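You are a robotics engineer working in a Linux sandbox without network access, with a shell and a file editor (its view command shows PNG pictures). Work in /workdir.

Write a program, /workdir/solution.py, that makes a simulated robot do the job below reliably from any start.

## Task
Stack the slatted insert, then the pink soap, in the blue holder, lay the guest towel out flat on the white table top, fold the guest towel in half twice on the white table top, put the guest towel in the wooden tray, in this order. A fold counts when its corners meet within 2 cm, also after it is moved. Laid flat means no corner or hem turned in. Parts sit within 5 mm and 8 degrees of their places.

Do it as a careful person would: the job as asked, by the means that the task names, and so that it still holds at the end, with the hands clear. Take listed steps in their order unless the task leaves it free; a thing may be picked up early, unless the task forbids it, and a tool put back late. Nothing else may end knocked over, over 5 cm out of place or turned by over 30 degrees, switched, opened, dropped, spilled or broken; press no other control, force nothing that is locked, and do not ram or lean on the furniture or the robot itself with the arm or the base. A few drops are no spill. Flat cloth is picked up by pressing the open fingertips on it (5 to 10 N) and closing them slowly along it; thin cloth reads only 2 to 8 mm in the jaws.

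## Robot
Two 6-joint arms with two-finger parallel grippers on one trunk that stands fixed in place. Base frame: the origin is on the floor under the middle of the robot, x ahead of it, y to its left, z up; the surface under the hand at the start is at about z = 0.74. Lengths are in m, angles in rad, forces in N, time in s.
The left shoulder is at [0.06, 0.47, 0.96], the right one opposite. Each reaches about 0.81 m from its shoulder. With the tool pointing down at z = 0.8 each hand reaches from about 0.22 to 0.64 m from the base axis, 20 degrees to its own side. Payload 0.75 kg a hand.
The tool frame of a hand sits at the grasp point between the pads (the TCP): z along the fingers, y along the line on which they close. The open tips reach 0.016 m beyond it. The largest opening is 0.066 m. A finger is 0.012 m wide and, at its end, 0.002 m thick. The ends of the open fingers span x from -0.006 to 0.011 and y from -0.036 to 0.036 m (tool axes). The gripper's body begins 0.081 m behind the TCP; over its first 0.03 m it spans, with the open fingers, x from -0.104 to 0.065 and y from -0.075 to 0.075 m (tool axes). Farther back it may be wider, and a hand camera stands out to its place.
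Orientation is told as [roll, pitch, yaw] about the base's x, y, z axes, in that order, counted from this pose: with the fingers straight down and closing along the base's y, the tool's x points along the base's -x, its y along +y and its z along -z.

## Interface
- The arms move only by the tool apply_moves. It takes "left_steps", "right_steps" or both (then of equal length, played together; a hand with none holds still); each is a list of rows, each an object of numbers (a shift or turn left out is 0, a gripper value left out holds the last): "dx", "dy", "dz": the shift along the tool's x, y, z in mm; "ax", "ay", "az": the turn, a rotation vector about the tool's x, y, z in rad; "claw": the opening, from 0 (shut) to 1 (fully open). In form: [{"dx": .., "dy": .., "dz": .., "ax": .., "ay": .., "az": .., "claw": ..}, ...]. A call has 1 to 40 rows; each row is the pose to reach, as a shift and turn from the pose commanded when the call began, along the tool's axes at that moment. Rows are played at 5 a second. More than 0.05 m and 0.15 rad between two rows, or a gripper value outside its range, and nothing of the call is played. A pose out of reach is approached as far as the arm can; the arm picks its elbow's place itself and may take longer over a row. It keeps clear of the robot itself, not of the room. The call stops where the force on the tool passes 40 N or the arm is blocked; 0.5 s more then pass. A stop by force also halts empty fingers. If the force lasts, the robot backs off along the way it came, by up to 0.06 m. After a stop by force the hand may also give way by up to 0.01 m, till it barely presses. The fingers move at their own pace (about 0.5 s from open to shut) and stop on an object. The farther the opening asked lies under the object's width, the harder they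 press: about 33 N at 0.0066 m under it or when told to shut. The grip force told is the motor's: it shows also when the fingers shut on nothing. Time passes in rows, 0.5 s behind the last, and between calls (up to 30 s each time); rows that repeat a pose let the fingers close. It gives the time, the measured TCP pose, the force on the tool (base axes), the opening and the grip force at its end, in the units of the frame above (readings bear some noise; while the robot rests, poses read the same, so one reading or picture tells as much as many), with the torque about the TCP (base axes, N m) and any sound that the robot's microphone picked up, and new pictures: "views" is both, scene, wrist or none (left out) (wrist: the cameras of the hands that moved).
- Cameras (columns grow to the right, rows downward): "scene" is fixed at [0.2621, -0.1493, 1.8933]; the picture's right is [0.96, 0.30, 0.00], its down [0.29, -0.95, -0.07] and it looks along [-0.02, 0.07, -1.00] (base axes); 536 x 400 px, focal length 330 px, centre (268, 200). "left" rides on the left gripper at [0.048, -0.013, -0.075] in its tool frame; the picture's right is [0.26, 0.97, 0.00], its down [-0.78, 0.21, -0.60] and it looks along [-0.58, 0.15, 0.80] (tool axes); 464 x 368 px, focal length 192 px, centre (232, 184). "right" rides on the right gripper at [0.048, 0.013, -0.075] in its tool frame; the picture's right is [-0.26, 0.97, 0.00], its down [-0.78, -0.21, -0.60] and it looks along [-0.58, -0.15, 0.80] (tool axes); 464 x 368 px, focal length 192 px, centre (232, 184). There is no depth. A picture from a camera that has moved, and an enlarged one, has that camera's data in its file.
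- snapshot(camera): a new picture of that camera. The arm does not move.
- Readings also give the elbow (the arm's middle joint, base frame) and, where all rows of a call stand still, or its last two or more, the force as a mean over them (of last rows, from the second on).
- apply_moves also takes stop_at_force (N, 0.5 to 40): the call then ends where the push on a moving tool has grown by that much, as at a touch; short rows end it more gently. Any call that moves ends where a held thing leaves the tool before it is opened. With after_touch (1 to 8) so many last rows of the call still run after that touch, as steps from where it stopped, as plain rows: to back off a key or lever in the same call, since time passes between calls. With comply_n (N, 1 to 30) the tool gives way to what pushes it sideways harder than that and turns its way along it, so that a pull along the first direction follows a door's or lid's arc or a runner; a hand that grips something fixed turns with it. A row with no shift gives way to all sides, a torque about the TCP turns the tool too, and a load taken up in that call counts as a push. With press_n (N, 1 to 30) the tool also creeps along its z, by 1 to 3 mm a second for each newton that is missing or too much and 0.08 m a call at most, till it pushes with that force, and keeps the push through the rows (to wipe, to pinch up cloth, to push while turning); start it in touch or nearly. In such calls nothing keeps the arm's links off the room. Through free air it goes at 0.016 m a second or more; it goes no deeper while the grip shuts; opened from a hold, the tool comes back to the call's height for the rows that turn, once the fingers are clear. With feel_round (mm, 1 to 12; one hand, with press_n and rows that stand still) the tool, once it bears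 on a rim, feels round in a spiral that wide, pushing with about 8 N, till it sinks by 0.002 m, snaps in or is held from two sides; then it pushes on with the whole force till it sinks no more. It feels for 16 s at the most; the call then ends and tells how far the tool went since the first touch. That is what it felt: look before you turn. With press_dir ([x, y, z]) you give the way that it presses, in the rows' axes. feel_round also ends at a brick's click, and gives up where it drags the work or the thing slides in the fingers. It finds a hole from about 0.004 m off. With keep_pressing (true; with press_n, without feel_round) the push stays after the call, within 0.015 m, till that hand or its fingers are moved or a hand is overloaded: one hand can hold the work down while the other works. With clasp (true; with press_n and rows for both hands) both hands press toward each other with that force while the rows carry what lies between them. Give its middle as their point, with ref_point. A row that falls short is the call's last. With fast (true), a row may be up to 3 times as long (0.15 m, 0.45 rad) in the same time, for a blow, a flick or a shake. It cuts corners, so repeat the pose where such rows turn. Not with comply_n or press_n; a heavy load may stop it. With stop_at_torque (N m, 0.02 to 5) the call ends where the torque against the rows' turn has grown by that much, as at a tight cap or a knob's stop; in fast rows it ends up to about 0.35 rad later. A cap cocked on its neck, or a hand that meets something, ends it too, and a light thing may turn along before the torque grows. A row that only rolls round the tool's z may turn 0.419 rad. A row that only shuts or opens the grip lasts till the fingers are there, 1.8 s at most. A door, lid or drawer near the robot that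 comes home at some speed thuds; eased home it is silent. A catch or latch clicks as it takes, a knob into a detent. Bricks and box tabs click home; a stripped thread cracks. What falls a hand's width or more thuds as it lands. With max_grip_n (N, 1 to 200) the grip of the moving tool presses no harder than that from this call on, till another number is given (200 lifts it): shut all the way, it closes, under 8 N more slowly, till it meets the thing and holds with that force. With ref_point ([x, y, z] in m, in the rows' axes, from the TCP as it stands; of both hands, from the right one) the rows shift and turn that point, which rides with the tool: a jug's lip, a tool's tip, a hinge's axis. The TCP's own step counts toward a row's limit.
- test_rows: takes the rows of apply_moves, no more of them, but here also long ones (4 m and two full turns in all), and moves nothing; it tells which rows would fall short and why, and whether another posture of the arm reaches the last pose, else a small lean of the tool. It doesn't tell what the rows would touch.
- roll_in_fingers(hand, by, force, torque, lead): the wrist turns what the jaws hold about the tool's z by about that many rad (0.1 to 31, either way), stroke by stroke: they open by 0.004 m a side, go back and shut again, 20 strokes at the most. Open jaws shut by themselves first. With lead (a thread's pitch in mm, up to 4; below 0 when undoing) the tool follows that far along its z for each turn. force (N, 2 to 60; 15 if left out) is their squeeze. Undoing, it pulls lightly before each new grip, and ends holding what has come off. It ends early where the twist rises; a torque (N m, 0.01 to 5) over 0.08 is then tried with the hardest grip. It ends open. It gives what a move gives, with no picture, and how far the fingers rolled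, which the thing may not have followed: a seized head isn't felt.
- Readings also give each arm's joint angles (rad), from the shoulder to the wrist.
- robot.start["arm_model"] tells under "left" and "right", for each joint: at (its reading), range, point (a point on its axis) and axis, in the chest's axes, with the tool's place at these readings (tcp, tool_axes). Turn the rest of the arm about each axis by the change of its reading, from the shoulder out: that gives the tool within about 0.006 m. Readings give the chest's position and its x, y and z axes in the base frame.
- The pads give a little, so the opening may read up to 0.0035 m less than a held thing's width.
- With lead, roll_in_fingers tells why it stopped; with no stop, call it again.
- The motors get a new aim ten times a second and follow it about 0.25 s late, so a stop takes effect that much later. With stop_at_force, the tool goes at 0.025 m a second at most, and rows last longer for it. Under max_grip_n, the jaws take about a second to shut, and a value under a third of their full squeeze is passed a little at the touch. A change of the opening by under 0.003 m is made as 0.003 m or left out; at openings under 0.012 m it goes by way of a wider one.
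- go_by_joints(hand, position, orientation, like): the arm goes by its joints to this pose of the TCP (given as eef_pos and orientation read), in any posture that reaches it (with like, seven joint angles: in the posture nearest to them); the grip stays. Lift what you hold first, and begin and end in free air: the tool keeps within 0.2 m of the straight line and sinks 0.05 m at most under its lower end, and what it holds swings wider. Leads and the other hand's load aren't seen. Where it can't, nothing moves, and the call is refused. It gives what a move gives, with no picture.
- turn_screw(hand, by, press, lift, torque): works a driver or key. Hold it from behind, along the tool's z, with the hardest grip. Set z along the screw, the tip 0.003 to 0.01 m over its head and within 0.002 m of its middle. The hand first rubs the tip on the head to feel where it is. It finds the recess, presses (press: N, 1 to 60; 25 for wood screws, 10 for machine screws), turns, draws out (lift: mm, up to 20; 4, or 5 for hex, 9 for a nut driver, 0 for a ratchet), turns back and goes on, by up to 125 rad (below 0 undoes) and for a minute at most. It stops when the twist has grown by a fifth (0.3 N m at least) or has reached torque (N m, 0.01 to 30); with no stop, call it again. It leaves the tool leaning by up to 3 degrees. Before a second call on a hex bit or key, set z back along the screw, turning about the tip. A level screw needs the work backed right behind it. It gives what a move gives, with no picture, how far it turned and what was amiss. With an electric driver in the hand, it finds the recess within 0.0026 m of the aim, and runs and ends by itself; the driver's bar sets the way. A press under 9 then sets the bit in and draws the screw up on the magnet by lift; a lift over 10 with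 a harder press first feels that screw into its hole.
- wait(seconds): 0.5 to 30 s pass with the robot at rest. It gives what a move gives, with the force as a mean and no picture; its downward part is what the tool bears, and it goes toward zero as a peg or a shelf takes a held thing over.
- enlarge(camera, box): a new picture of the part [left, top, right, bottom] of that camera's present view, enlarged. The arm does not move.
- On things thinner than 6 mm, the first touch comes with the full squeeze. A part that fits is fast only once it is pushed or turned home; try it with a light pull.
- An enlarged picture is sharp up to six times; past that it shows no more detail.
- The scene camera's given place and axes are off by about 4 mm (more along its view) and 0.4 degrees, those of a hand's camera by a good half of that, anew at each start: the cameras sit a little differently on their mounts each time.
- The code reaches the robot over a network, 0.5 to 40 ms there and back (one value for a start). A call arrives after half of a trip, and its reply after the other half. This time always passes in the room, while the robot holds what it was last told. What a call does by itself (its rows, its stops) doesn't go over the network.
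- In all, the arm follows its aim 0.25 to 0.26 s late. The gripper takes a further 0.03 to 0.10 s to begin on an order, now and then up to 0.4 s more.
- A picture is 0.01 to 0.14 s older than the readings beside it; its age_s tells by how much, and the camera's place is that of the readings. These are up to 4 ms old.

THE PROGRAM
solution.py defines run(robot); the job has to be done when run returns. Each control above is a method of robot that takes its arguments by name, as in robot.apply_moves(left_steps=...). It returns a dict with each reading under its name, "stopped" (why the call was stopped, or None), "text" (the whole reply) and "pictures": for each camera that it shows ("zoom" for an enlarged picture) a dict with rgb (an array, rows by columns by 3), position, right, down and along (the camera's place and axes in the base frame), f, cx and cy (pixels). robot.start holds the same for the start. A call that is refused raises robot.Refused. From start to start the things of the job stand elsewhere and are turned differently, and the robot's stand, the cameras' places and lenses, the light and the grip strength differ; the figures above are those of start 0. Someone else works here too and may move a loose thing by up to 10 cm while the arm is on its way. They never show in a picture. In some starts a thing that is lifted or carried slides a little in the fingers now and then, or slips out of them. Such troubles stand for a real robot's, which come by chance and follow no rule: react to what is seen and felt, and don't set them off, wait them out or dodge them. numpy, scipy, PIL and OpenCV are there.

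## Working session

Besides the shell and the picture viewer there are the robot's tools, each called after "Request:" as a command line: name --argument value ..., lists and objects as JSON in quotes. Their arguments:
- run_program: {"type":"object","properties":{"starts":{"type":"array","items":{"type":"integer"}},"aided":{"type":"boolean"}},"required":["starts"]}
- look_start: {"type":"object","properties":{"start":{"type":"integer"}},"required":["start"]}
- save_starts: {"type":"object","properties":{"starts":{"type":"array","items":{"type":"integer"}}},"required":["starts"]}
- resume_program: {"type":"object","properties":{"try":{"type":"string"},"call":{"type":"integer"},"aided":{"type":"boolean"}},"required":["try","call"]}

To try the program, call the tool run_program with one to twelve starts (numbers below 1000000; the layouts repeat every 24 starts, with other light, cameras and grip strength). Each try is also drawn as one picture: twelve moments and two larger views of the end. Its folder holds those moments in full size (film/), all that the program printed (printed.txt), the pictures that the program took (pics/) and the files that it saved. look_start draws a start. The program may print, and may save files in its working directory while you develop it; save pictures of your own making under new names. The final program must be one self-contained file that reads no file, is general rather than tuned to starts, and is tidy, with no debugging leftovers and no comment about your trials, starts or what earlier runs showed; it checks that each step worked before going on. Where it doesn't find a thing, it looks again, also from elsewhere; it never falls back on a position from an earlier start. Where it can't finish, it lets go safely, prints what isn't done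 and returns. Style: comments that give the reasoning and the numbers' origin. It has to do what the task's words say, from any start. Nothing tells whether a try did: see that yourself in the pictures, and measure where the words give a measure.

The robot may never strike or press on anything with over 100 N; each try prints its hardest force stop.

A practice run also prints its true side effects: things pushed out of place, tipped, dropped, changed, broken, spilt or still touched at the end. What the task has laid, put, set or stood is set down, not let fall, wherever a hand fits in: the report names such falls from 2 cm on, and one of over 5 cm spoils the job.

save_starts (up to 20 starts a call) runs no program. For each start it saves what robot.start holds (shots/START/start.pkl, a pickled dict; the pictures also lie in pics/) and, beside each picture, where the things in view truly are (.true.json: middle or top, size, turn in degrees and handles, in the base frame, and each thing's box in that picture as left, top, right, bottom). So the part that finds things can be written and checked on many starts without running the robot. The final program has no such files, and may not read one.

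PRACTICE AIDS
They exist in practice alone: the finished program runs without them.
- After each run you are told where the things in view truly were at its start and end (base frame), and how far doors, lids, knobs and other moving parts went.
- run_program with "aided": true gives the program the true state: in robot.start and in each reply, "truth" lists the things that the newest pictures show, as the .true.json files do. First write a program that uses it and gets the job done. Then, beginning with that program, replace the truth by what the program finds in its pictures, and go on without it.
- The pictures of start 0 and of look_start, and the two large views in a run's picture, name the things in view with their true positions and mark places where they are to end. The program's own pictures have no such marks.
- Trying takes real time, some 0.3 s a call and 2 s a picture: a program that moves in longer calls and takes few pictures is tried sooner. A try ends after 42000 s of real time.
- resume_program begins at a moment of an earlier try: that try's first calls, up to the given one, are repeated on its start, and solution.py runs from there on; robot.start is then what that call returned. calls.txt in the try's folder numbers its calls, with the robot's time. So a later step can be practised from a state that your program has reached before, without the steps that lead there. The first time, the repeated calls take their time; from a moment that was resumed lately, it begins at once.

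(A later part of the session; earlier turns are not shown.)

```bash
cd /workdir; cat dev/parts/1_head.py dev/parts/2_motion.py
```

```text
"""Stack insert and soap in the holder, spread the towel, fold it twice and put it in the tray.

The scene camera's picture is the map; before every touch a hand camera ties the hand to it.
Each stage is a loop of look, act, look again, so a miss, a slip or a moved thing is met by
going on from what is then seen.

A pose is [x, y, z, yaw, lean x, lean y]: the point between the fingertips, the heading of the
gripper's front (the side opposite its camera) and the way in which the fingers lean.
A spot is [x, y, yaw]: the middle of a thing and the heading of its long side.
"""
from collections import namedtuple
from contextlib import suppress
from copy import copy
from itertools import combinations, dropwhile, product

import cv2
import numpy as np
from scipy.ndimage import map_coordinates
from scipy.optimize import least_squares
from scipy.spatial import cKDTree
from scipy.spatial.transform import Rotation as Rot

TABLE_Z = 0.74


class Setback(Exception):
    """A step did not work; the hands let go and the stage looks again."""


# ------------------------------------------------------------------ plane geometry

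def unit(v):
    v = np.asarray(v, float)
    return v / max(np.linalg.norm(v), 1e-9)


def heading(v):
    return float(np.arctan2(v[1], v[0]))


def along(angle):
    return np.array([np.cos(angle), np.sin(angle)])


def across(angle):
    return along(angle + np.pi / 2)


def wrap(angle, period=2 * np.pi):
    return (angle + period / 2) % period - period / 2


def dist(a, b):
    return float(np.hypot(a[0] - b[0], a[1] - b[1]))


def cross(a, b):
    return a[..., 0] * b[..., 1] - a[..., 1] * b[..., 0]


def off_segment(points, a, b):
    """Distances of points from the segment a-b; the arguments broadcast."""
    share = np.sum((points - a) * (b - a), -1) / np.maximum(np.sum((b - a) ** 2, -1), 1e-12)
    return np.linalg.norm(points - a - np.clip(share, 0, 1)[..., None] * (b - a), axis=-1)


def area(outline):
    return cv2.contourArea(outline.astype(np.float32))


def hull(points):
    return points[cv2.convexHull(points.astype(np.float32), returnPoints=False)[:, 0]]


def resampled(outline, spacing):
    ring = np.vstack([outline, outline[:1]])
    run = np.r_[0, np.cumsum(np.linalg.norm(np.diff(ring, axis=0), axis=1))]
    stops = np.arange(0, run[-1], spacing)
    return np.c_[np.interp(stops, run, ring[:, 0]), np.interp(stops, run, ring[:, 1])]


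def fit_line(points):
    """A point on the line and its direction; points over 1.5 mm off count less."""
    vx, vy, x, y = cv2.fitLine((points * 1000).astype(np.float32), cv2.DIST_HUBER, 1.5, 0.01, 0.001).ravel()
    return np.array([x, y], float) / 1000, np.array([vx, vy], float)


def meet(a, b):
    return a[0] + a[1] * cross(b[0] - a[0], b[1]) / (cross(a[1], b[1]) or 1e-9)


def bounding_box(outline):
    """Spot, length and width of the smallest rectangle round an outline."""
    (x, y), (w, h), degrees = cv2.minAreaRect((outline * 1000).astype(np.float32))
    angle = wrap(np.radians(degrees) + (np.pi / 2 if h > w else 0), np.pi)
    return np.array([x / 1000, y / 1000, angle]), max(w, h) / 1000, min(w, h) / 1000


def quadrangle(outline):
    """Where lines through an outline's four sides meet: near left, near right, far right, far left."""
    spot, length, width = bounding_box(outline)
    d, lines = outline - spot[:2], []
    for k in range(4):
        out = along(spot[2] + k * np.pi / 2)
        span, depth = (width, length) if k % 2 == 0 else (length, width)
        side = outline[(d @ out > depth / 4) & (abs(cross(out, d)) < span / 2 - 0.02)]
        lines.append(fit_line(side) if len(side) > 5 else (spot[:2] + out * depth / 2, across(heading(out))))
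    corners = np.array([meet(lines[k - 1], lines[k]) for k in range(4)])
    right, left = (pair[np.argsort(pair[:, 0])] for pair in np.split(corners[np.argsort(corners[:, 1])], 2))
    return np.array([left[0], right[0], right[1], left[1]])
# ------------------------------------------------------------------ the arms

HANDS = LEFT, RIGHT = 'left', 'right'
SIDE, OTHER = {LEFT: 1.0, RIGHT: -1.0}, {LEFT: RIGHT, RIGHT: LEFT}
SHOULDER = {h: np.array([0.06, 0.47 * SIDE[h], 0.96]) for h in HANDS}
UPPER_ARM, FOREARM, WRIST_TO_TCP, ELBOW_BEND = 0.3059, 0.300, 0.1997, 0.1963  # from the arm model's joint points
STRETCH, SHOULDER_STOP = 0.587, 1.21  # the farthest that the wrist gets from the shoulder; that joint's range
TIP, OPEN = 0.016, 0.066  # how far the fingertips reach beyond the TCP; the full opening
DOWN = np.diag([-1.0, 1.0, -1.0])  # the tool's axes at orientation zero
GRIP = 15.0  # N: holds cloth and parts, and neither kinks the one nor dents the other

# Per joint, as measured from commands against readings: the lag by friction (rad) and the stiffness (N m/rad).
FRICTION = np.array([0.005, 0.011, 0.011, 0.002, 0.006, 0.008])
STIFFNESS = np.array([43.0, 265.0, 227.0, 10.4, 37.0, 10.4])
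# An arm's bias is how far its six joints stand from their readings, and how far the map is shifted
# against it. The first row is its spread at the start, the second its change from place to place.
BIAS_SPREAD = np.array([0.020, 0.015, 0.015, 0.070, 0.020, 0.100, 0.008, 0.008, 0.005])
BIAS_DRIFT = np.array([0.002, 0.002, 0.002, 0.008, 0.005, 0.008, 0.002, 0.002, 0.001])


def pose(xy, z, yaw, lean=(0.0, 0.0)):
    return np.array([xy[0], xy[1], z, yaw, lean[0], lean[1]], float)


def shifted(p, dx=0.0, dy=0.0, dz=0.0):
    return p + [dx, dy, dz, 0, 0, 0]


def at_height(p, z):
    return shifted(p, dz=z - p[2])


def azimuth(hand, xy):
    return heading(np.asarray(xy)[:2] - SHOULDER[hand][:2])


def easy_yaw(hand, xy, yaw, period=2 * np.pi):
    """Of the yaws that come to the same, the one that twists the wrist least."""
    return azimuth(hand, xy) + wrap(yaw - azimuth(hand, xy), period)


def frame(p):
    """A pose as TCP and tool axes."""
    axes = (Rot.from_rotvec([p[5], -p[4], 0]) * Rot.from_euler('z', p[3])).as_matrix() @ DOWN
    return p[:3] - TIP * axes[:, 2], axes


def step_between(a, b):
    """Shift and turn from one frame to another, in the first one's axes."""
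    return (b[0] - a[0]) @ a[1], Rot.from_matrix(a[1].T @ b[1]).as_rotvec()


def inverse(hand, tcp, axes):
    w = tcp - WRIST_TO_TCP * axes[:, 2] - SHOULDER[hand]
    elbow = np.arccos(np.clip((w @ w - UPPER_ARM ** 2 - FOREARM ** 2) / (2 * UPPER_ARM * FOREARM), -1, 1))
    upper = np.arctan2(np.hypot(w[0], w[1]), w[2]) - heading([UPPER_ARM, 0] + FOREARM * along(elbow))
    m = Rot.from_euler('ZY', [heading(w), upper + elbow]).as_matrix().T @ axes
    return np.array([heading(w), upper - ELBOW_BEND, elbow + ELBOW_BEND,
                     heading(m[:, 2]), np.arccos(np.clip(m[2, 2], -1, 1)), np.arctan2(m[2, 1], -m[2, 0])])


def forward(hand, q):
    upper = Rot.from_euler('ZY', [q[0], q[1] + ELBOW_BEND]).as_matrix()
    fore = Rot.from_euler('ZY', [q[0], q[1] + q[2]]).as_matrix()
    axes = fore @ Rot.from_euler('ZYZ', q[3:]).as_matrix()
    return SHOULDER[hand] + UPPER_ARM * upper[:, 2] + FOREARM * fore[:, 2] + WRIST_TO_TCP * axes[:, 2], axes


def sag(q):
    """What shoulder and elbow need on top of their angles to carry the arm, fitted to readings at rest."""
    upper, fore = np.sin(q[1] + ELBOW_BEND), np.sin(q[1] + q[2])
    return np.array([0, -0.012 * upper - 0.010 * fore, -0.011 * fore, 0, 0, 0])


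def yielding(hand, q, force):
    """What the joints need on top of their angles to press down with that force."""
    if not force:
        return np.zeros(6)
    levers = (np.array([forward(hand, q + d)[0][2] for d in np.eye(6) * 1e-4]) - forward(hand, q)[0][2]) / 1e-4
    return -force * levers / STIFFNESS


def stretch(hand, p):
    tcp, axes = frame(p)
    return np.linalg.norm(tcp - WRIST_TO_TCP * axes[:, 2] - SHOULDER[hand])


def reachable(hand, p, spare=0.0):
    return stretch(hand, p) <= STRETCH - spare and inverse(hand, *frame(p))[1] <= SHOULDER_STOP


def within_reach(hand, p):
    """The pose, leaning away from the shoulder by as much more as the arm needs to get there."""
    out = np.r_[0, 0, 0, 0, along(azimuth(hand, p))]
    low, high = 0.0, 0.0 if stretch(hand, p) <= STRETCH else 1.3
    while high - low > 1e-3:
        middle = (low + high) / 2
        low, high = (low, middle) if stretch(hand, p + out * middle) <= STRETCH else (middle, high)
    return p + out * high


class Arms:
    """Moves the hands through poses of the map, allowing for soft joints and for false readings."""

    def __init__(self, robot):
        self.robot, self.reply = robot, robot.wait(seconds=0.5)
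        self.bias = {h: np.zeros(9) for h in HANDS}
        self.doubt = {h: np.diag(BIAS_SPREAD ** 2) for h in HANDS}
        self.aim, self.command, self.lag = {}, {}, {}
        self.holding = set()
        for h in HANDS:
            self.anchor(h)

    def reading(self, hand):
        axes = Rot.from_euler('xyz', self.reply[hand + '_orientation']).as_matrix() @ DOWN
        return np.array(self.reply[hand + '_eef_pos'], float), axes

    def true_frame(self, hand, bias):
        tcp, axes = forward(hand, inverse(hand, *self.reading(hand)) + bias[:6])
        return tcp + bias[6:], axes

    def where(self, hand):
        tcp, axes = self.true_frame(hand, self.bias[hand])
        tip, lean = tcp + TIP * axes[:, 2], unit(axes[:2, 2]) * np.arccos(np.clip(-axes[2, 2], -1, 1))
        upright = Rot.from_rotvec([-lean[1], lean[0], 0]).as_matrix() @ axes @ DOWN
        return pose(tip, tip[2], easy_yaw(hand, tip, heading(upright[:, 0])), lean)

    def gap(self, hand):
        return self.reply[hand + '_finger_gap']

    def joints(self, hand, p):
        """What the joints read when the hand is at that pose."""
        bias = self.bias[hand]
        return inverse(hand, *frame(within_reach(hand, shifted(p, *-bias[6:])))) - bias[:6]

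    def anchor(self, hand):
        """Rows count from the commanded pose, which no reading tells; this reckons it from the hand's place."""
        q = inverse(hand, *self.reading(hand))
        self.command[hand], self.aim[hand], self.lag[hand] = forward(hand, q + sag(q)), self.where(hand), np.zeros(6)

    def row(self, hand, goal, gap):
        shift, turn = step_between(self.command[hand], goal)
        row = dict(zip(('dx', 'dy', 'dz', 'ax', 'ay', 'az'), np.r_[shift * 1000, turn].tolist()))
        return row if gap is None else {**row, 'claw': gap / OPEN}

    def play(self, frames, gap=None):
        """Commands a list of frames for each hand, halving steps that are too long for a row. Any stop is a setback."""
        frames, k = {h: [self.command[h]] + f for h, f in frames.items()}, 1
        while k < max(map(len, frames.values())):
            steps = {h: step_between(f[k - 1], f[k]) for h, f in frames.items()}
            if all(np.linalg.norm(shift) < 0.048 and np.linalg.norm(turn) < 0.14 for shift, turn in steps.values()):
                k += 1
                continue
            for h, f in frames.items():
                f.insert(k, ((f[k - 1][0] + f[k][0]) / 2, f[k - 1][1] @ Rot.from_rotvec(steps[h][1] / 2).as_matrix()))
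        for i in range(1, k, 40):
            rows = {h + '_steps': [self.row(h, goal, gap) for goal in f[i:i + 40]] for h, f in frames.items()}
            self.reply = self.robot.apply_moves(max_grip_n=GRIP, **rows)
            stop = self.reply['stopped']
            for h, f in frames.items():
                self.command[h] = f[i:i + 40][-1]
                if stop or any(key.startswith(h + ' hand out of reach') for key in self.reply):
                    log('  !!', h, stop, [v for k, v in self.reply.items() if 'out of reach' in k], self.aim[h], self.where(h))  #D
                    self.anchor(h)
            if stop:
                raise Setback(f'the move stopped: {stop}')

    def move(self, paths, step=0.03, gap=None, force=0.0):
        """Takes each hand through its poses in step with the other, by so much a row, pressing down with that force."""
        paths = {h: np.vstack([self.aim[h], p]) for h, p in paths.items()}
        legs = np.diff(list(paths.values()), axis=1)
        turns = abs(legs[..., 3]) + np.linalg.norm(legs[..., 4:], axis=2)
        counts = np.maximum(np.linalg.norm(legs[..., :3], axis=2) / step, turns / 0.1).max(0).astype(int) + 1
        frames = {h: [] for h in paths}
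        for h, path in paths.items():
            last = self.joints(h, path[0])
            for p in np.vstack([np.linspace(a, b, n + 1)[1:] for a, b, n in zip(path, path[1:], counts)]):
                q = self.joints(h, p)
                self.lag[h] = np.clip(self.lag[h] + (q - last) * 4, -FRICTION, FRICTION)  # lead each joint on its way
                frames[h].append(forward(h, q + sag(q) + self.lag[h] + yielding(h, q, force)))
                last = q
            self.aim[h] = path[-1]
        self.play(frames, gap)

    def settle(self, hand):
        """Nudges the joints that friction has left short, till the hand is within 1.5 mm."""
        for _ in range(3):
            if np.linalg.norm((self.where(hand) - self.aim[hand])[:3]) <= 0.0015:
                break
            want, command = self.joints(hand, self.aim[hand]), inverse(hand, *self.command[hand])
            error = want - inverse(hand, *self.reading(hand))
            breakaway = want + sag(want) + np.sign(error) * FRICTION * 0.8
            goal = np.where((breakaway - command - error) * error > 0, breakaway, command + error)
            self.play({hand: [forward(hand, np.where(abs(error) > 0.0015, goal, command))]})

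    def creep(self, hand, goal, gap):
        """Goes to a pose by 6 mm at a time, each step making up for the height that friction has cost so far."""
        trim = 0.0
        for p in np.linspace(self.aim[hand], goal, int(dist(self.aim[hand], goal) / 0.006) + 2)[1:]:
            self.move({hand: shifted(p, dz=trim)}, gap=gap)
            trim += p[2] - self.where(hand)[2]
        log('  creep', mm(trim), mm(self.where(hand) - goal))  #D

    def bear(self, hands, force):
        """Sinks till the hands rest on something, then presses with that force. Friction alone can halt
        a hand in mid-air, so the push grows from 2 N till a halt comes with a force to show for it."""
        push = 2.0
        for _ in range(25):
            before = {h: self.where(h)[2] for h in hands}
            self.aim.update({h: at_height(self.aim[h], before[h]) for h in hands})
            self.move({h: shifted(self.aim[h], dz=-0.001) for h in hands}, force=push)
            if all(before[h] - self.where(h)[2] < 0.0005 for h in hands):
                if push > 4 or all(self.reply[h + '_contact_force'][2] > 2.2 for h in hands):
                    break
                push += 1.5
        log('  bear', push, mm([self.where(h)[2] for h in hands]), [self.reply[h + '_contact_force'][2] for h in hands])  #D
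        for _ in range(1 + int(force / 10)):  # cloth gives under a hard press, which takes the press away again
            for h in hands:
                self.aim[h], self.lag[h] = at_height(self.aim[h], self.where(h)[2]), np.zeros(6)
            self.move({h: self.aim[h] for h in hands}, force=force)

    def jaws(self, hands, gap):
        self.reply = self.robot.apply_moves(max_grip_n=GRIP, **{h + '_steps': [{'claw': gap / OPEN}] for h in hands})
        self.holding = self.holding - set(hands) if gap else self.holding | set(hands)

    def park(self, hands=HANDS, place=(0.06, 0.25)):
        """Lifts the hands clear and takes them over the robot's own platform, where they hide nothing.
        The last call names the pose outright: that sets the reckoned command right, and unflips a wrist."""
        goals = {h: pose([place[0], place[1] * SIDE[h]], 0.97, -1.2 * SIDE[h]) for h in hands}
        paths = {h: [at_height(self.aim[h], max(self.aim[h][2], 0.87)), at_height((self.aim[h] + p) / 2, p[2]), p]
                 for h, p in goals.items() if dist(self.aim[h], p) > 0.001}
        if paths:
            self.move(paths)
        for h in paths:
            tcp, axes = self.command[h]
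            posture = np.insert(self.joints(h, goals[h]) * [-SIDE[h], 1, 1, -SIDE[h], 1, -SIDE[h]], 2, 0)
            before = self.where(h)  #D
            self.reply = self.robot.go_by_joints(hand=h, position=tcp.tolist(), like=posture.tolist(),
                                                 orientation=Rot.from_matrix(axes @ DOWN).as_euler('xyz').tolist())
            if np.linalg.norm((self.where(h) - before)[:3]) > .004: log('  reanchor', h, mm(self.where(h) - before))  #D

    def let_go(self):
        """Sets down whatever is held, where it is, and parks."""
        for h in HANDS:
            self.aim[h] = self.where(h)
        for h in sorted(self.holding):
            with suppress(Setback, self.robot.Refused):
                if self.gap(h) > 0.001:
                    self.move({h: at_height(self.aim[h], min(self.aim[h][2], 0.78))}, step=0.015)
                if self.gap(h) > 0.03:
                    self.bear([h], 0.0)
            self.jaws([h], min(self.gap(h) + 0.03, OPEN))
        with suppress(Setback, self.robot.Refused):
            self.park()
```

```bash
cd /workdir; cat dev/parts/3_vision.py
```

```text
# ------------------------------------------------------------------ pictures

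# Sizes and corner radii as measured in enlarged pictures. A tint is (ln G/R, ln B/G) less that
# of the table's white, which makes it the same under every light and in every camera.
Shape = namedtuple('Shape', 'length width height radius profile tint')
Cloth = namedtuple('Cloth', 'view outline own z')  # the outline runs anticlockwise, a point every 2 mm
# A profile lists (height, how far the ends stand back there, how far the sides do).
SHAPES = {'holder': Shape(0.092, 0.066, 0.016, 0.015, [(0, 0.003, 0.003), (0.012, 0, 0), (0.016, 0.0015, 0.0015)], (0.20, 0.23)),
          'insert': Shape(0.074, 0.050, 0.017, 0.001, [(0, 0.010, 0.001), (0.011, 0, 0), (0.017, 0, 0)], (-0.19, -0.26)),
          'soap': Shape(0.070, 0.045, 0.026, 0.007, [(0, 0.004, 0.004), (0.005, 0, 0), (0.021, 0, 0), (0.026, 0.004, 0.004)], (-0.25, 0.06)),
          'tray': Shape(0.325, 0.190, 0.022, 0.014, [(0, 0.003, 0.003), (0.022, 0, 0)], (-0.21, -0.13))}
DARKEST = {'holder': -2.2, 'insert': -1.5, 'soap': -1.2, 'tray': -1.9, 'towel': -2.7}  # ln of brightness against white
COVERS = {'holder': ('insert', 'soap', 'towel'), 'insert': ('soap', 'towel'), 'soap': ('towel',), 'tray': ('towel',)}
SEAT = {'insert': TABLE_Z + 0.006, 'soap': TABLE_Z + 0.023}  # the holder's floor, and the top of the insert on it
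TOWEL_LENGTH, TOWEL_WIDTH = 0.397, 0.275
LAYER = 0.005  # each layer of the towel lies this much higher than the one under it


def shell(thing, spot, floor):
    """Points whose hull is the thing, standing at that spot and height."""
    s = SHAPES[thing]
    out = along(np.radians(np.add.outer([0, 90, 180, 270], [1, 30, 60, 89]).ravel())).T
    ring = np.sign(out) * (np.array([s.length, s.width]) / 2 - s.radius) + out * s.radius
    axes = np.array([along(spot[2]), across(spot[2])])
    return np.vstack([np.c_[spot[:2] + (ring - np.sign(out) * back) @ axes, np.full(len(ring), floor + z)]
                      for z, *back in s.profile])


def floor_under(thing, spot, spots):
    """The height at which a thing stands: that of its seat if it is over the holder."""
    return SEAT[thing] if thing in SEAT and 'holder' in spots and dist(spot, spots['holder']) < 0.04 else TABLE_Z


def solve(misfit, doubt, noise):
    """The numbers with the least misfit, given that they lie about zero with the covariance doubt;
    and their covariance afterwards. Neighbouring edge points err alike, so all of them together weigh
    as much as 25 independent ones; those that are off by many times the noise count less and less."""
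    root = np.linalg.cholesky(doubt)

    def weighted(x, width):
        r = misfit(root @ x) / noise
        return np.r_[np.sign(r) * width * np.sqrt(np.log1p((r / width) ** 2) * 25 / len(r)), x]

    x = np.zeros(len(doubt))
    for width in (20, 2):  # first with all points in play, then with those that agree
        result = least_squares(weighted, x, args=(width,), max_nfev=25, ftol=1e-4)
        x = result.x
    return root @ x, root @ np.linalg.inv(result.jac.T @ result.jac) @ root.T


class View:
    """One picture, with its camera's geometry and its pixels sorted by colour."""

    def __init__(self, picture, white=None):
        self.origin = np.array(picture['position'], float)
        self.axes = np.array([picture['right'], picture['down'], picture['along']], float)
        self.focal, self.centre = picture['f'], np.array([picture['cx'], picture['cy']]) - 0.5
        log = np.log(cv2.GaussianBlur(np.asarray(picture['rgb'], np.float32), (0, 0), 0.8) + 3)
        tone = np.dstack([log[..., 1] - log[..., 0], log[..., 2] - log[..., 1], log.mean(2)])
        if white is None:  # the table is the brightest of what has hardly any colour
            plain = tone[np.hypot(tone[..., 0] + 0.04, tone[..., 1] + 0.08) < 0.2]
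            white = np.median(plain[plain[:, 2] >= np.percentile(plain[:, 2], 80)], 0)
        self.white, self.tint, self.light = white, (tone - white)[..., :2], (tone - white)[..., 2]
        # The robot is a dark, bluish grey. An outline next to it or to the picture's border is not a thing's own.
        dark = (np.linalg.norm(self.tint, axis=2) < 0.16) & (self.light < np.where(self.tint[..., 1] > 0.05, -0.7, -1.0))
        dark = cv2.morphologyEx(dark.astype(np.uint8), cv2.MORPH_OPEN, np.ones((max(5, int(self.focal / 100)),) * 2, np.uint8))
        dark[[0, -1]] = dark[:, [0, -1]] = 1
        self.hidden = cv2.dilate(dark, np.ones((9, 9), np.uint8)) > 0

    def pixel(self, points):
        d = (np.asarray(points) - self.origin) @ self.axes.T
        return self.centre + self.focal * d[..., :2] / np.maximum(d[..., 2:], 1e-3)

    def ground(self, pixels, z):
        ray = (pixels - self.centre) / self.focal @ self.axes[:2] + self.axes[2]
        return self.origin[:2] + ray[..., :2] * (z - self.origin[2]) / np.minimum(ray[..., 2:], -0.02)

    def grain(self, xy):
        """The size of a pixel on the table."""
        return max((np.r_[xy[:2], TABLE_Z + 0.015] - self.origin) @ self.axes[2], 0.03) / self.focal

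    def carried(self, old, new):
        """The same picture, had the hand that bears the camera been at the new frame instead of the old."""
        view, turn = copy(self), new[1] @ old[1].T
        view.origin, view.axes = new[0] + turn @ (self.origin - old[0]), self.axes @ turn.T
        return view

    def sample(self, image, points, z=TABLE_Z):
        """An image's values at points of the table; NaN where they are out of view."""
        uv = self.pixel(np.concatenate([points, np.full_like(points[..., :1], z)], -1))
        return map_coordinates(image, [uv[..., 1], uv[..., 0]], output=float, order=1, cval=np.nan)

    def bare(self, points):
        """Which points show as bare table top."""
        return (self.sample(self.light, points) > -0.6) & (self.sample(np.linalg.norm(self.tint, axis=2), points) < 0.12)

    def mask(self, thing):
        if thing == 'towel':  # teal, tint (0.54, 0.06)
            mask = (self.tint[..., 0] > 0.2) & (self.tint[..., 1] < 0.5 * self.tint[..., 0] + 0.02)
        else:  # an edge pixel mixes the thing's tint with white: the same hue, in part
            tint = np.array(SHAPES[thing].tint)
            share = self.tint @ tint / (tint @ tint)
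            mask = (share > 0.42) & (abs(cross(unit(tint), self.tint)) < 0.03 + 0.07 * share)
        mask &= self.light > DARKEST[thing]
        mask = cv2.morphologyEx(mask.astype(np.uint8), cv2.MORPH_OPEN, np.ones((3, 3), np.uint8))
        slot = 0.006 if thing == 'insert' else 0.0  # bridges the slots between the slats
        size = 2 * int(slot * self.focal / (self.origin[2] - TABLE_Z)) + 3
        return cv2.morphologyEx(mask, cv2.MORPH_CLOSE, np.ones((size, size), np.uint8))

    def contours(self, thing):
        """Outlines of the patches in a thing's colour, largest first. The two woods are so alike
        that single pixels do not tell them apart; the median hue of a whole patch does."""
        mask, found = self.mask(thing), []
        patches = cv2.findContours(mask, cv2.RETR_EXTERNAL, cv2.CHAIN_APPROX_NONE)[0]
        for contour in sorted(patches, key=len, reverse=True)[:20]:
            inside = cv2.drawContours(np.zeros_like(mask), [contour], 0, 1, -1) & mask > 0
            tint = np.median(self.tint[inside], 0)
            if len(contour) > 15 and thing in ('towel', max(SHAPES, key=lambda name: unit(SHAPES[name].tint) @ tint)):
                found.append(contour[:, 0].astype(float))
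        return found

    def own(self, pixels, covers=()):
        """Which pixels of an outline do not border on the robot or on a thing in front."""
        hidden = self.hidden.copy()
        for thing in covers:
            hidden |= cv2.dilate(self.mask(thing), np.ones((9, 9), np.uint8)) > 0
        column, row = np.round(pixels).astype(int).T
        return ~hidden[row, column]

    def edge(self, thing, near):
        """Pixels on the outline of a rigid thing near that place, spaced at a hundredth of its girth."""
        shape = SHAPES[thing]
        pieces = [c for c in self.contours(thing)
                  if dist(self.ground(c.mean(0), TABLE_Z + 0.015), near) < shape.length / 2 + 0.025]
        if not pieces:
            return np.zeros((0, 2))
        ring = resampled(hull(np.vstack(pieces)), (shape.length + shape.width) / 50 / self.grain(near))
        slack = np.linalg.norm(ring[:, None] - np.vstack(pieces), axis=2).min(1)  # large where the hull spans a gap
        return ring[self.own(ring, COVERS[thing]) & (slack < 2 + 0.004 / self.grain(near))]

    def misfit(self, points, edge):
        """How far pixels of an edge lie outside the outline of some points, in metres."""
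        ring = hull(self.pixel(points))
        sides = np.roll(ring, -1, 0) - ring
        sides /= np.maximum(np.linalg.norm(sides, axis=1, keepdims=True), 1e-9)
        return (cross(edge[:, None] - ring, sides).max(1) + 0.5) * self.grain(points.mean(0))  # contours run inside

    def fit(self, thing, near, floor):
        """The spot of a thing near that spot, and the share of its girth that bears it out."""
        edge, best = self.edge(thing, near), (None, 0.0)
        for spot in (near, near + [0, 0, np.pi / 2]) if len(edge) > 15 else ():
            def misfit(change):
                return self.misfit(shell(thing, spot + change, floor), edge)

            change = solve(misfit, np.diag([0.05, 0.05, 0.5]) ** 2, 0.0005 + self.grain(near) / 2)[0]
            good = abs(misfit(change)) < 0.002 + self.grain(near)
            score = (good.sum() - 0.5 * (~good).sum()) / 100
            if score > best[1]:
                best = spot + change, score
        return best


class Eyes:
    """Finds things for the map, and ties the hands to it."""

    def __init__(self, arms):
        self.arms, self.robot, self.white, self.whole = arms, arms.robot, {}, {}
        arms.park()
        view = self.view()
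        xs, ys = np.arange(0.1, 0.85, 0.01), np.arange(-0.4, 0.9, 0.01)
        self.grid = np.dstack(np.meshgrid(xs, ys, indexing='ij'))
        # The table stands square to the robot. Floor and wall are darker than its top by 0.35 or more.
        light = view.sample(view.light, self.grid)
        self.near_edge = xs[np.argmax(np.mean(light[:, ys < 0.4] > -0.45, axis=1) > 0.3)]
        drop = np.median(np.nan_to_num(light[xs > 0.3, :-2] - light[xs > 0.3, 2:]), axis=0) * (ys[2:] > 0.3)
        self.left_edge = ys[np.argmax(drop)] if drop.max() > 0.15 else ys[-1]

    def view(self, camera='scene', centre=None, half=0.0):
        """A new picture; with a centre, an enlarged one of the table that far round it."""
        if centre is None:
            picture = self.robot.snapshot(camera=camera)['pictures'][camera]
        else:
            whole = self.whole[camera]
            middle, size = whole.pixel(np.r_[centre[:2], TABLE_Z + 0.015]), np.array(whole.light.shape[::-1])
            reach = max(half / whole.grain(centre), 30)  # six times is as sharp as it gets
            box = np.r_[np.clip(middle - reach, 0, size - 30), np.clip(middle + reach, 30, size)]
            picture = self.robot.enlarge(camera=camera, box=[int(b) for b in box])['pictures']['zoom']
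        view = View(picture, self.white.get(camera))
        self.white[camera] = view.white
        if camera in HANDS:
            view = view.carried(self.arms.reading(camera), self.arms.true_frame(camera, self.arms.bias[camera]))
        if centre is None:
            self.whole[camera] = view
        return view

    def outlooks(self):
        """Cameras to look with: the scene's with the arms out of the way in two manners, then the hands' from high up."""
        for place in ((0.06, 0.25), (0.27, 0.47)):
            self.arms.park(place=place)
            yield 'scene'
        for hand, y in ((LEFT, 0.42), (LEFT, 0.15), (RIGHT, -0.1), (RIGHT, -0.4)):
            self.arms.park()
            self.arms.move({hand: pose([0.36, y], 1.05, 0)})
            yield hand

    def survey(self, camera, things):
        """The spots of those things that a camera shows, each taken from an enlarged picture."""
        whole, places, best = self.view(camera), [], {}
        for thing in things:
            for contour in whole.contours(thing):
                spot, length, _ = bounding_box(whole.ground(contour, TABLE_Z + 0.015))
                on_table = self.near_edge < spot[0] < 0.9 and -0.7 < spot[1] < self.left_edge
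                if on_table and 0.4 < length / SHAPES[thing].length < 1.7 and all(dist(spot, p) > 0.02 for p in places):
                    places.append(spot)
                    close = self.view(camera, spot, SHAPES[thing].length / 2 + 0.05)
                    for name in things:  # from the bottom of the stack up, so that each one's floor is known
                        seen, score = close.fit(name, spot, floor_under(name, spot, {n: b[0] for n, b in best.items()}))
                        if score > best.get(name, (None, 0.4))[1]:
                            best[name] = seen, score
        check(camera, best)  #D
        return {name: spot for name, (spot, _) in best.items()}

    def find(self, needed, things=('holder', 'insert', 'soap')):
        spots = {}
        for camera in self.outlooks():
            spots = {**self.survey(camera, things), **spots}
            if all(name in spots for name in needed):
                return spots
        raise Setback('cannot find the ' + ' and the '.join(name for name in needed if name not in spots))

    def clutter(self):
        """Points that the last scene picture does not show as bare table."""
        return self.grid[~self.whole['scene'].bare(self.grid) | (self.grid[..., 1] > self.left_edge)]

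    def cloth(self, z, camera='scene'):
        """The towel as a camera shows it, taking its edge to lie at that height; None if it is not in view."""
        view = self.view(camera)
        for enlarged in (False, True):
            patches = [(c, view.ground(c, z)) for c in view.contours('towel')]
            patches = [(c, o) for c, o in patches if 0.1 < o[:, 0].mean() < 0.9 and abs(o[:, 1].mean()) < 0.7]
            if not patches:
                return None
            contour, outline = max(patches, key=lambda patch: area(patch[1]))
            if not enlarged:
                middle = bounding_box(outline)[0]
                view = self.view(camera, middle, abs(contour - view.pixel(np.r_[middle[:2], z])).max() * view.grain(middle) + 0.025)
        outline = resampled(outline if cv2.contourArea(outline.astype(np.float32), True) > 0 else outline[::-1], 0.002)
        return Cloth(view, outline, view.sample(view.hidden.astype(float), outline, z) == 0, z)

    def find_cloth(self, z):
        for camera in self.outlooks():
            cloth = self.cloth(z, camera)
            if cloth and cloth.own.mean() > 0.6 and area(cloth.outline) > 0.01:
                check_cloth(cloth)  #D
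                return cloth
        raise Setback('cannot find the towel')

    def tie(self, hand, view, misfit, noise):
        """Corrects an arm's bias till its camera sees an outline where the map has it (a Kalman step).
        Where no likely bias makes the two agree, it leaves the bias alone and gives False."""
        arms, bias = self.arms, self.arms.bias[hand]
        old = arms.true_frame(hand, bias)

        def rest(change):
            return misfit(view.carried(old, arms.true_frame(hand, bias + change)))

        change, doubt = solve(rest, arms.doubt[hand] + np.diag(BIAS_DRIFT ** 2), noise)
        agreed = np.median(abs(rest(change))) < 2 * noise and dist(arms.true_frame(hand, bias + change)[0], old[0]) < 0.025
        before = arms.where(hand); arms.bias[hand] = bias + change; after = arms.where(hand); arms.bias[hand] = bias  #D
        log('  tie', hand[0], agreed, mm(after - before), 'rest', mm(np.percentile(abs(rest(change)), [50, 90])), len(rest(change)))  #D
        if agreed:
            arms.bias[hand], arms.doubt[hand] = bias + change, doubt
        return agreed

    def tie_to_thing(self, hand, thing, spot, floor=TABLE_Z):
        view = self.view(hand)
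        seen, score = view.fit(thing, spot, floor)
        log('  sees', thing, seen is not None and mm(seen - spot), round(score, 2))  #D
        # Cameras and readings together err by up to 2.5 cm and 0.2 rad; more than that is the thing's own move.
        if score < 0.15 or dist(seen, spot) > 0.03 or abs(wrap(seen[2] - spot[2], np.pi)) > 0.3:
            raise Setback(f'the {thing} is not where it was')
        points, edge = shell(thing, spot, floor), view.edge(thing, seen)
        self.tie(hand, view, lambda v: v.misfit(points, edge), 0.0005 + view.grain(spot) / 2)

    def hover(self, hand, p, thing, spot, floor=TABLE_Z, height=0.065):
        """Comes in over a pose, higher than the crumpled towel, and ties the open hand to the thing under it."""
        aim, over = self.arms.aim[hand], at_height(shifted(p, *-p[4:] * 0.05), floor + height)
        self.arms.move({hand: [at_height(aim, max(aim[2], 0.86)), at_height(over, max(over[2], 0.86)), over]}, gap=OPEN)
        self.tie_to_thing(hand, thing, spot, floor)

    def tie_to_cloth(self, hand, cloth, xy):
        """Goes by the towel's edge within 9 cm of the place that is to be touched."""
        view, outline = self.view(hand), cloth.outline
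        tree, sides = cKDTree(outline), np.roll(outline, -2, 0) - np.roll(outline, 2, 0)
        sides /= np.maximum(np.linalg.norm(sides, axis=1, keepdims=True), 1e-9)
        edge = np.vstack(view.contours('towel') + [np.zeros((0, 2))])[::3]
        seen = view.ground(edge, cloth.z)
        edge = edge[view.own(edge) & (np.linalg.norm(seen - xy[:2], axis=1) < 0.09) & cloth.own[tree.query(seen)[1]]]

        def misfit(v):
            points = v.ground(edge, cloth.z)
            nearest = tree.query(points)[1]
            return cross(points - outline[nearest], sides[nearest])

        agreed = len(edge) > 20 and self.tie(hand, view, misfit, 0.0015)
        if not agreed and not view.sample(view.mask('towel'), xy[None, :2], cloth.z) > 0:
            raise Setback('the towel is not where it was')
```

```bash
cd /workdir; cat dev/parts/4_stack.py; cat dev/ed.py dev/sm.py dev/lo.sh dev/lg.sh
```

```text
# ------------------------------------------------------------------ holder, insert and soap

OVER_RIM = TABLE_Z + SHAPES['holder'].height + 0.002  # fingertips that open any lower wedge in the holder and lift it


def mismatch(a, b):
    """Distance and angle between two spots of things that look the same when turned end for end."""
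    return dist(a, b), abs(wrap(a[2] - b[2], np.pi))


def grasp_pose(thing, spot, floor):
    """Upright, closing across the short side. The holder is as wide as the open jaws, so it is taken by its wall."""
    wall = 0.031 if thing == 'holder' else 0.0
    z = floor + (0.006 if thing == 'soap' else 0.008)
    return pose(spot[:2] + across(spot[2]) * wall, z if floor == TABLE_Z else max(z, OVER_RIM), spot[2])


def astray(shift, turn):
    """The cost of a holder that stands so far from home: 1 for about half of the 5 cm or 30 degrees allowed."""
    return (shift / 0.025) ** 2 + (wrap(turn, np.pi) / 0.2) ** 2


def plan_push(holder, home, left_edge, spare=0.0):
    """The best straight push towards home: its cost, and the hand's first and last pose. The open fingers cage the
    trailing corner, one on each of its sides; that guides the slippery holder as long as both of them push."""
    offsets, share = np.linspace(-0.04, 0.04, 9), np.array([0, 1])
    dx, dy, turn, lean = (g.reshape(-1, 1) for g in np.meshgrid(offsets, offsets, np.linspace(-0.4, 0.4, 9), [0.3, 0.5, 0.7]))
    shift = np.array([home[0] + dx - holder[0], home[1] + dy - holder[1]])
    way, length = np.arctan2(shift[1], shift[0]), np.hypot(*shift)
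    slants = wrap(way - holder[2], np.pi) - turn * share  # of the way against the holder's length
    side = np.sign(slants[:, :1])
    margins = np.clip(np.minimum(side * slants, np.pi / 2 - side * slants), 1e-3, None)  # till one finger pushes alone
    # With the fingers so turned and 27 mm behind the holder's middle, their joint force runs through that middle.
    yaws, leans = way - slants + side * 1.05 - 0.16 * slants, 0.3 + (lean - 0.3) * share  # leaning, they stay off the soap
    fingers = holder[:2, None, None] + shift * share - along(yaws) * 0.027
    wrists = fingers - along(yaws) * ((WRIST_TO_TCP + TIP) * np.sin(leans) + 0.02 * (1 - share))
    wall = left_edge + 0.075  # the wall is 14 cm beyond the table, and the wrist 5 cm thick
    barred = (np.hypot(*wrists - SHOULDER[LEFT][:2, None, None]) > STRETCH + 0.012 - spare) | (wrists[1] > wall - spare)
    costs = astray(np.hypot(dx, dy), holder[2] + turn - home[2]) + lean + 0.2 * length / margins ** 2
    costs = np.where(barred | (abs(turn) > 2 * length), np.inf, costs).mean(1)
    k = np.argmin(costs)
    unwound = yaws[k] - yaws[k, 0] + easy_yaw(LEFT, holder, yaws[k, 0])
    return costs[k], *(pose(xy, TABLE_Z + 0.008, yaw, along(yaw) * by) for xy, yaw, by in zip(fingers[:, k].T, unwound, leans[k]))


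class Stack:
    """Builds the stack with the left hand, which must stand upright to seat a part. Where the holder is too far
    for that, or in the towel's way, it is borrowed: set down elsewhere while empty, and pushed home afterwards."""

    def __init__(self, arms, eyes, towel):
        self.arms, self.eyes, self.towel = arms, eyes, towel
        self.home, self.borrowed = None, False  # where the holder stood when a hand first touched it
        self.grid = eyes.grid[::2, ::2].reshape(-1, 2)

    @staticmethod
    def beyond(xy):
        """How far a place lies outside the reach of the upright left hand, with 15 mm to spare for its bias."""
        return np.linalg.norm(xy[..., :2] - SHOULDER[LEFT][:2], axis=-1) - (STRETCH - 0.015)

    def crowding(self, thing, spot, starts, ends):
        """By how much a thing would come too near to others on each of some straight ways."""
        radius = np.hypot(*SHAPES[thing][:2]) / 2
        clutter = self.eyes.clutter()
        clutter = clutter[np.linalg.norm(clutter - spot[:2], axis=1) > radius + 0.02]  # its top is seen displaced
        return np.array([max(radius + 0.015 - off_segment(clutter, a, b).min(), 0) for a, b in zip(starts, ends)])

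    def free_spot(self, thing, spot, clear_of):
        """The nearest free place in reach and clear of another spot; for a thing that must slide there, the way must be free too."""
        places = self.grid[(self.beyond(self.grid) < -0.015) & (np.linalg.norm(self.grid - clear_of[:2], axis=1) > 0.12)]
        cost = np.linalg.norm(places - spot[:2], axis=1) + 20 * self.crowding(thing, spot, places, places)
        if self.beyond(spot) > 0.01:
            cost += 5 * self.crowding(thing, spot, [spot[:2]] * len(places), places)
        return np.r_[places[np.argmin(cost)], spot[2]]

    def berth(self, holder):
        """The spot to stack at: in reach, free, out of the towel's way, and so turned that one push takes the holder home."""
        places = self.grid[(self.beyond(self.grid) < 0) & (self.grid[:, 1] < self.eyes.left_edge - 0.07)]
        spots = [np.r_[p, self.home[2] + turn] for p in places[places[:, 0] > 0.54] for turn in np.linspace(-0.4, 0.4, 5)]
        spots = np.array([s for s in spots if not self.towel.needs(s)])
        costs = [plan_push(s, self.home, self.eyes.left_edge, spare=0.025)[0] + 5 * dist(s, self.home) for s in spots]
        return spots[np.argmin(costs + 50 * self.crowding('holder', holder, spots[:, :2], spots[:, :2]))]

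    def slide(self, thing, spot, goal, top):
        """Draws a thing over the table with two fingertips on its top, which a leaning hand can do from afar."""
        arms, hand = self.arms, min(HANDS, key=lambda h: max(dist(SHOULDER[h], spot), dist(SHOULDER[h], goal)))
        yaw = azimuth(hand, spot)
        start, end = (within_reach(hand, pose(s, top, yaw, along(yaw) * 0.2)) for s in (spot, goal))
        log('slide', thing, hand, start, end)  #D
        self.eyes.hover(hand, start, thing, spot)
        self.borrowed |= thing == 'holder'
        arms.move({hand: [shifted(start, dz=0.035), shifted(start, dz=0.012)]}, step=0.006, gap=0.025)
        arms.bear([hand], 2.0)
        arms.move({hand: at_height(end, arms.aim[hand][2])}, step=0.008, force=2.0)
        arms.move({hand: shifted(arms.aim[hand], dz=0.03)}, step=0.01)

    def carry(self, thing, spots, goal, seat=None):
        """Lifts a thing just clear of the others, so that a slip is no fall, and sets it down at a spot or in its seat."""
        arms, spot = self.arms, spots[thing].copy()
        floor = floor_under(thing, spot, spots)
        spot[2] = azimuth(LEFT, spot) + np.pi / 2 + wrap(spot[2] - azimuth(LEFT, spot) - np.pi / 2, np.pi)  # near wall
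        turn = wrap(goal[2] - spot[2], np.pi)
        grasp, place = grasp_pose(thing, spot, floor), grasp_pose(thing, np.r_[goal[:2], spot[2] + turn], TABLE_Z)
        grasp[3] = easy_yaw(LEFT, (spot + goal) / 2, spot[2] + turn / 2, np.pi) - turn / 2
        place[3] = grasp[3] + turn
        log('carry', thing, spot, goal)  #D
        from_afar = seat and dist(spot, goal) > 0.04
        if from_afar:  # what is held will hide most of the holder, so the hand is tied to it while still empty
            self.eyes.hover(LEFT, place, 'holder', goal)
        bias_at_holder = arms.bias[LEFT]
        self.eyes.hover(LEFT, grasp, thing, spot, floor)
        self.borrowed |= thing == 'holder'
        arms.move({LEFT: shifted(grasp, dz=0.028)}, step=0.01, gap=0.025 if thing == 'holder' else OPEN)
        arms.settle(LEFT)
        arms.move({LEFT: grasp}, step=0.005)
        arms.settle(LEFT)
        arms.jaws([LEFT], 0.0)
        width, taken_at = arms.gap(LEFT), arms.where(LEFT)[2]
        log('  gap', width, 'z', mm(taken_at - floor), arms.reply['left_contact_force'])  #D
        if abs(width - (0.005 if thing == 'holder' else SHAPES[thing].width)) > 0.004:
            raise Setback(f'the jaws did not close on the {thing}')
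        place[2] = taken_at - floor + (seat or TABLE_Z)
        heap = self.eyes.whole['scene'].sample(self.eyes.whole['scene'].mask('towel'), np.linspace(spot[:2], goal[:2]))
        height = taken_at - floor + TABLE_Z + (0.09 if np.nansum(heap) > 2 else 0.05 if thing == 'holder' else 0.04)
        arms.move({LEFT: at_height(grasp, height)}, step=0.01)
        if from_afar:
            arms.bias[LEFT] = bias_at_holder
            aside = across(place[3]) * np.copysign(0.085, across(place[3]) @ (SHOULDER[LEFT][:2] - goal[:2]))
            arms.move({LEFT: at_height(shifted(place, *aside + along(place[3]) * 0.015), height)}, step=0.02)
            footprint = goal[:2] + 0.8 * (shell('holder', goal, 0)[:, :2] - goal[:2])
            log('  bare', self.eyes.view(LEFT).bare(footprint).mean())  #D
            if self.eyes.view(LEFT).bare(footprint).mean() > 0.15:
                raise Setback('the holder is not where it was')
        arms.move({LEFT: at_height(place, height)}, step=0.02)
        arms.move({LEFT: shifted(place, dz=0.014)}, step=0.005)
        arms.settle(LEFT)
        if seat:  # the part may have slid in the fingers
            hand = arms.where(LEFT)
            held, score = self.eyes.view(LEFT).fit(thing, hand[[0, 1, 3]], seat + hand[2] - place[2])
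            log('  held', held is not None and mm(np.r_[held[:2] - hand[:2], wrap(held[2] - hand[3], np.pi)]), round(score, 2))  #D
            if score > 0.55 and dist(held, hand) < 0.025:
                place = shifted(place, *hand[:2] - held[:2])
                arms.move({LEFT: shifted(place, dz=0.012)}, step=0.005)
                arms.settle(LEFT)
        arms.move({LEFT: at_height(place, max(place[2], OVER_RIM if seat else 0))}, step=0.004)
        log('  down', mm(arms.where(LEFT) - place), arms.gap(LEFT), arms.reply['left_contact_force'])  #D
        arms.jaws([LEFT], width + 0.014)
        for _ in range(3):
            if arms.gap(LEFT) < width + 0.011:  # the tips have met the holder's walls after all: let go a little higher
                log('  WEDGED', arms.gap(LEFT))  #D
                arms.jaws([LEFT], 0.0)
                arms.move({LEFT: shifted(arms.aim[LEFT], dz=0.003)})
                arms.jaws([LEFT], width + 0.014)
        arms.move({LEFT: shifted(arms.aim[LEFT], dz=0.04)}, step=0.008)

    def seat(self, part, play=0.0035):
        """Takes the next step towards seating a part. True once it is seen to sit."""
        spots = self.eyes.find(['holder', part])
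        holder = self.towel.stack = spots['holder']
        offset, angle = mismatch(spots[part], holder)
        if offset < play and angle < play * 26:  # the task's 5 mm and 8 degrees, less what a picture may be off
            return True
        thing, goal, site = part, holder, holder
        if offset > 0.04 and (self.beyond(holder) > 0.01 or self.towel.needs(holder, slack=0.01)):
            self.home = self.home if self.borrowed else holder
            site = self.berth(holder)
            thing, goal = 'holder', site
            for other in {part, 'soap'} & set(spots):
                if dist(spots[other], site) < 0.095:
                    thing, goal = other, self.free_spot(other, spots[other], site)
        if thing == 'holder' and part == 'soap':  # the insert in it leaves no room for a finger, but takes it along
            self.slide(thing, holder, goal, SEAT['soap'])
        elif self.beyond(spots[thing]) > (0.02 if offset < 0.04 else 0.01):
            top = SEAT['insert'] if thing == 'holder' else TABLE_Z + SHAPES[thing].height
            self.slide(thing, spots[thing], self.free_spot(thing, spots[thing], site), top)
        elif goal is not holder:
            self.carry(thing, spots, goal)
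        else:  # the insert has some play, and the soap is to sit in the middle of both
            under = spots.get('insert', holder) if part == 'soap' else holder
            self.carry(part, spots, np.r_[holder[:2] + np.clip(under[:2] - holder[:2], -0.003, 0.003) / 2, holder[2]], SEAT[part])
        return False

    def bring_home(self):
        """Pushes a borrowed holder back. True once it is seen well inside the 5 cm and 30 degrees that are allowed."""
        if not self.borrowed:
            return True
        arms, spots = self.arms, self.eyes.find(['holder'])
        holder = spots['holder']
        offset, angle = mismatch(holder, self.home)
        if offset < 0.04 and angle < 0.42:
            return True
        cost, start, end = plan_push(holder, self.home, self.eyes.left_edge)
        if cost > astray(offset, angle) + 1:
            raise Setback('no push would bring the holder nearer to where it stood')
        log('push', holder, self.home, cost, start, end)  #D

        def behind(p, back, up):
            return shifted(p, *along(p[3]) * -back, up)

        top = next(thing for thing in ('soap', 'insert', 'holder') if thing in spots and dist(spots[thing], holder) < 0.04)
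        self.eyes.hover(LEFT, pose(holder, 0, start[3]), top, spots[top], SEAT.get(top, TABLE_Z), height=0.085)
        arms.move({LEFT: [behind(start, 0.05, 0.08), behind(start, 0.033, 0.017)]}, step=0.015)
        arms.settle(LEFT)
        arms.move({LEFT: [behind(start, 0.023, 0), start, end, behind(end, 0.023, 0), behind(end, 0.043, 0.05)]}, step=0.006)
        return False
def sub(f,*pairs):
    import glob
    f=glob.glob(f'/workdir/dev/parts/{f}_*.py')[0]; s=open(f).read()
    for a,b in zip(pairs[::2],pairs[1::2]):
        if '…' in a:
            p,q=a.split('…'); assert s.count(p)==1,(s.count(p),p); i=s.index(p); j=s.index(q,i+len(p)) if q else len(s); s=s[:i]+b+s[j:]
        else:
            assert s.count(a)==1,(s.count(a),a); s=s.replace(a,b)
    open(f,'w').write(s)
"sm.py run-prefix... : one short block per try"
import sys,glob,re
for a in sys.argv[1:]:
  for d in sorted(glob.glob(f'/workdir/runs/{a}*'),key=lambda d:(d.split('_start')[0],int(d.split('start')[1]))):
    L=open(d+'/log.txt').read().splitlines(); o=[]
    for l in L:
        n=l.split('/')[0]; t=re.sub(r', ',',',l.split(' ',1)[1].strip())
        if t.startswith('FOLD1'): o.append(n+':F1'+''.join('(%s,%s)'%m for m in re.findall(r'\[(-?\d+),(-?\d+),',t)))
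        elif t.startswith('REL'): o.append(n+':Q'+t.split()[-1])
        elif t.startswith('SETBACK'): o.append(n+':!'+t[8:].replace('the ','').replace('move stopped: stopped in ','')[:44])
        elif t.startswith('!!') and 'None' in t[:16]: o.append(n+':reach')
        elif t.startswith('reanchor'): o.append(n+':anch')
        elif t.startswith(('carry','slide')): o.append(t[0]+t.split()[1][0])
        elif t.startswith('span'): o.append('D')
        elif t.startswith('sides'): o.append('.')
        elif t.startswith('nip'): o.append('n'+t.split()[1])
        elif t.startswith('push'): o.append('push')
        elif t.startswith('NOTE'): o.append(t[5:])
    P=[p for p in open(d+'/printed.txt').read().splitlines() if not p.startswith('Setback')]
    print('*',d.split('/')[-1].replace('_start','s'),L[-1].split()[0],' '.join(o).replace('. ','.'),'|',' '.join(P[-2:]).replace(', ',','))
#!/bin/bash
cd /workdir; for d in $(ls runs | tail -$1); do echo -n "$d "; dev/lg.sh $d "survey|sees|peek|cloth|sides|tie|bear|pinch \(|extent|creep| low | end | V |${2:-zzz}" 110 | cut -d' ' -f2- | tr '\n' ';'; echo; done
#!/bin/bash
# lg.sh run [exclude] [width]: towel part of a log
f=$(ls /workdir/runs/$1/log.txt)
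(grep -q 'sees tray' $f && sed -n '/sees tray/,$p' $f || cat $f) | grep -v -E "${2:-tie . True|sees|sides|pinch \(|survey scene t|pair}" | sed -E 's/, /,/g; s/\],\[/ /g; s/  +/ /g' | cut -c1-${3:-170}
```

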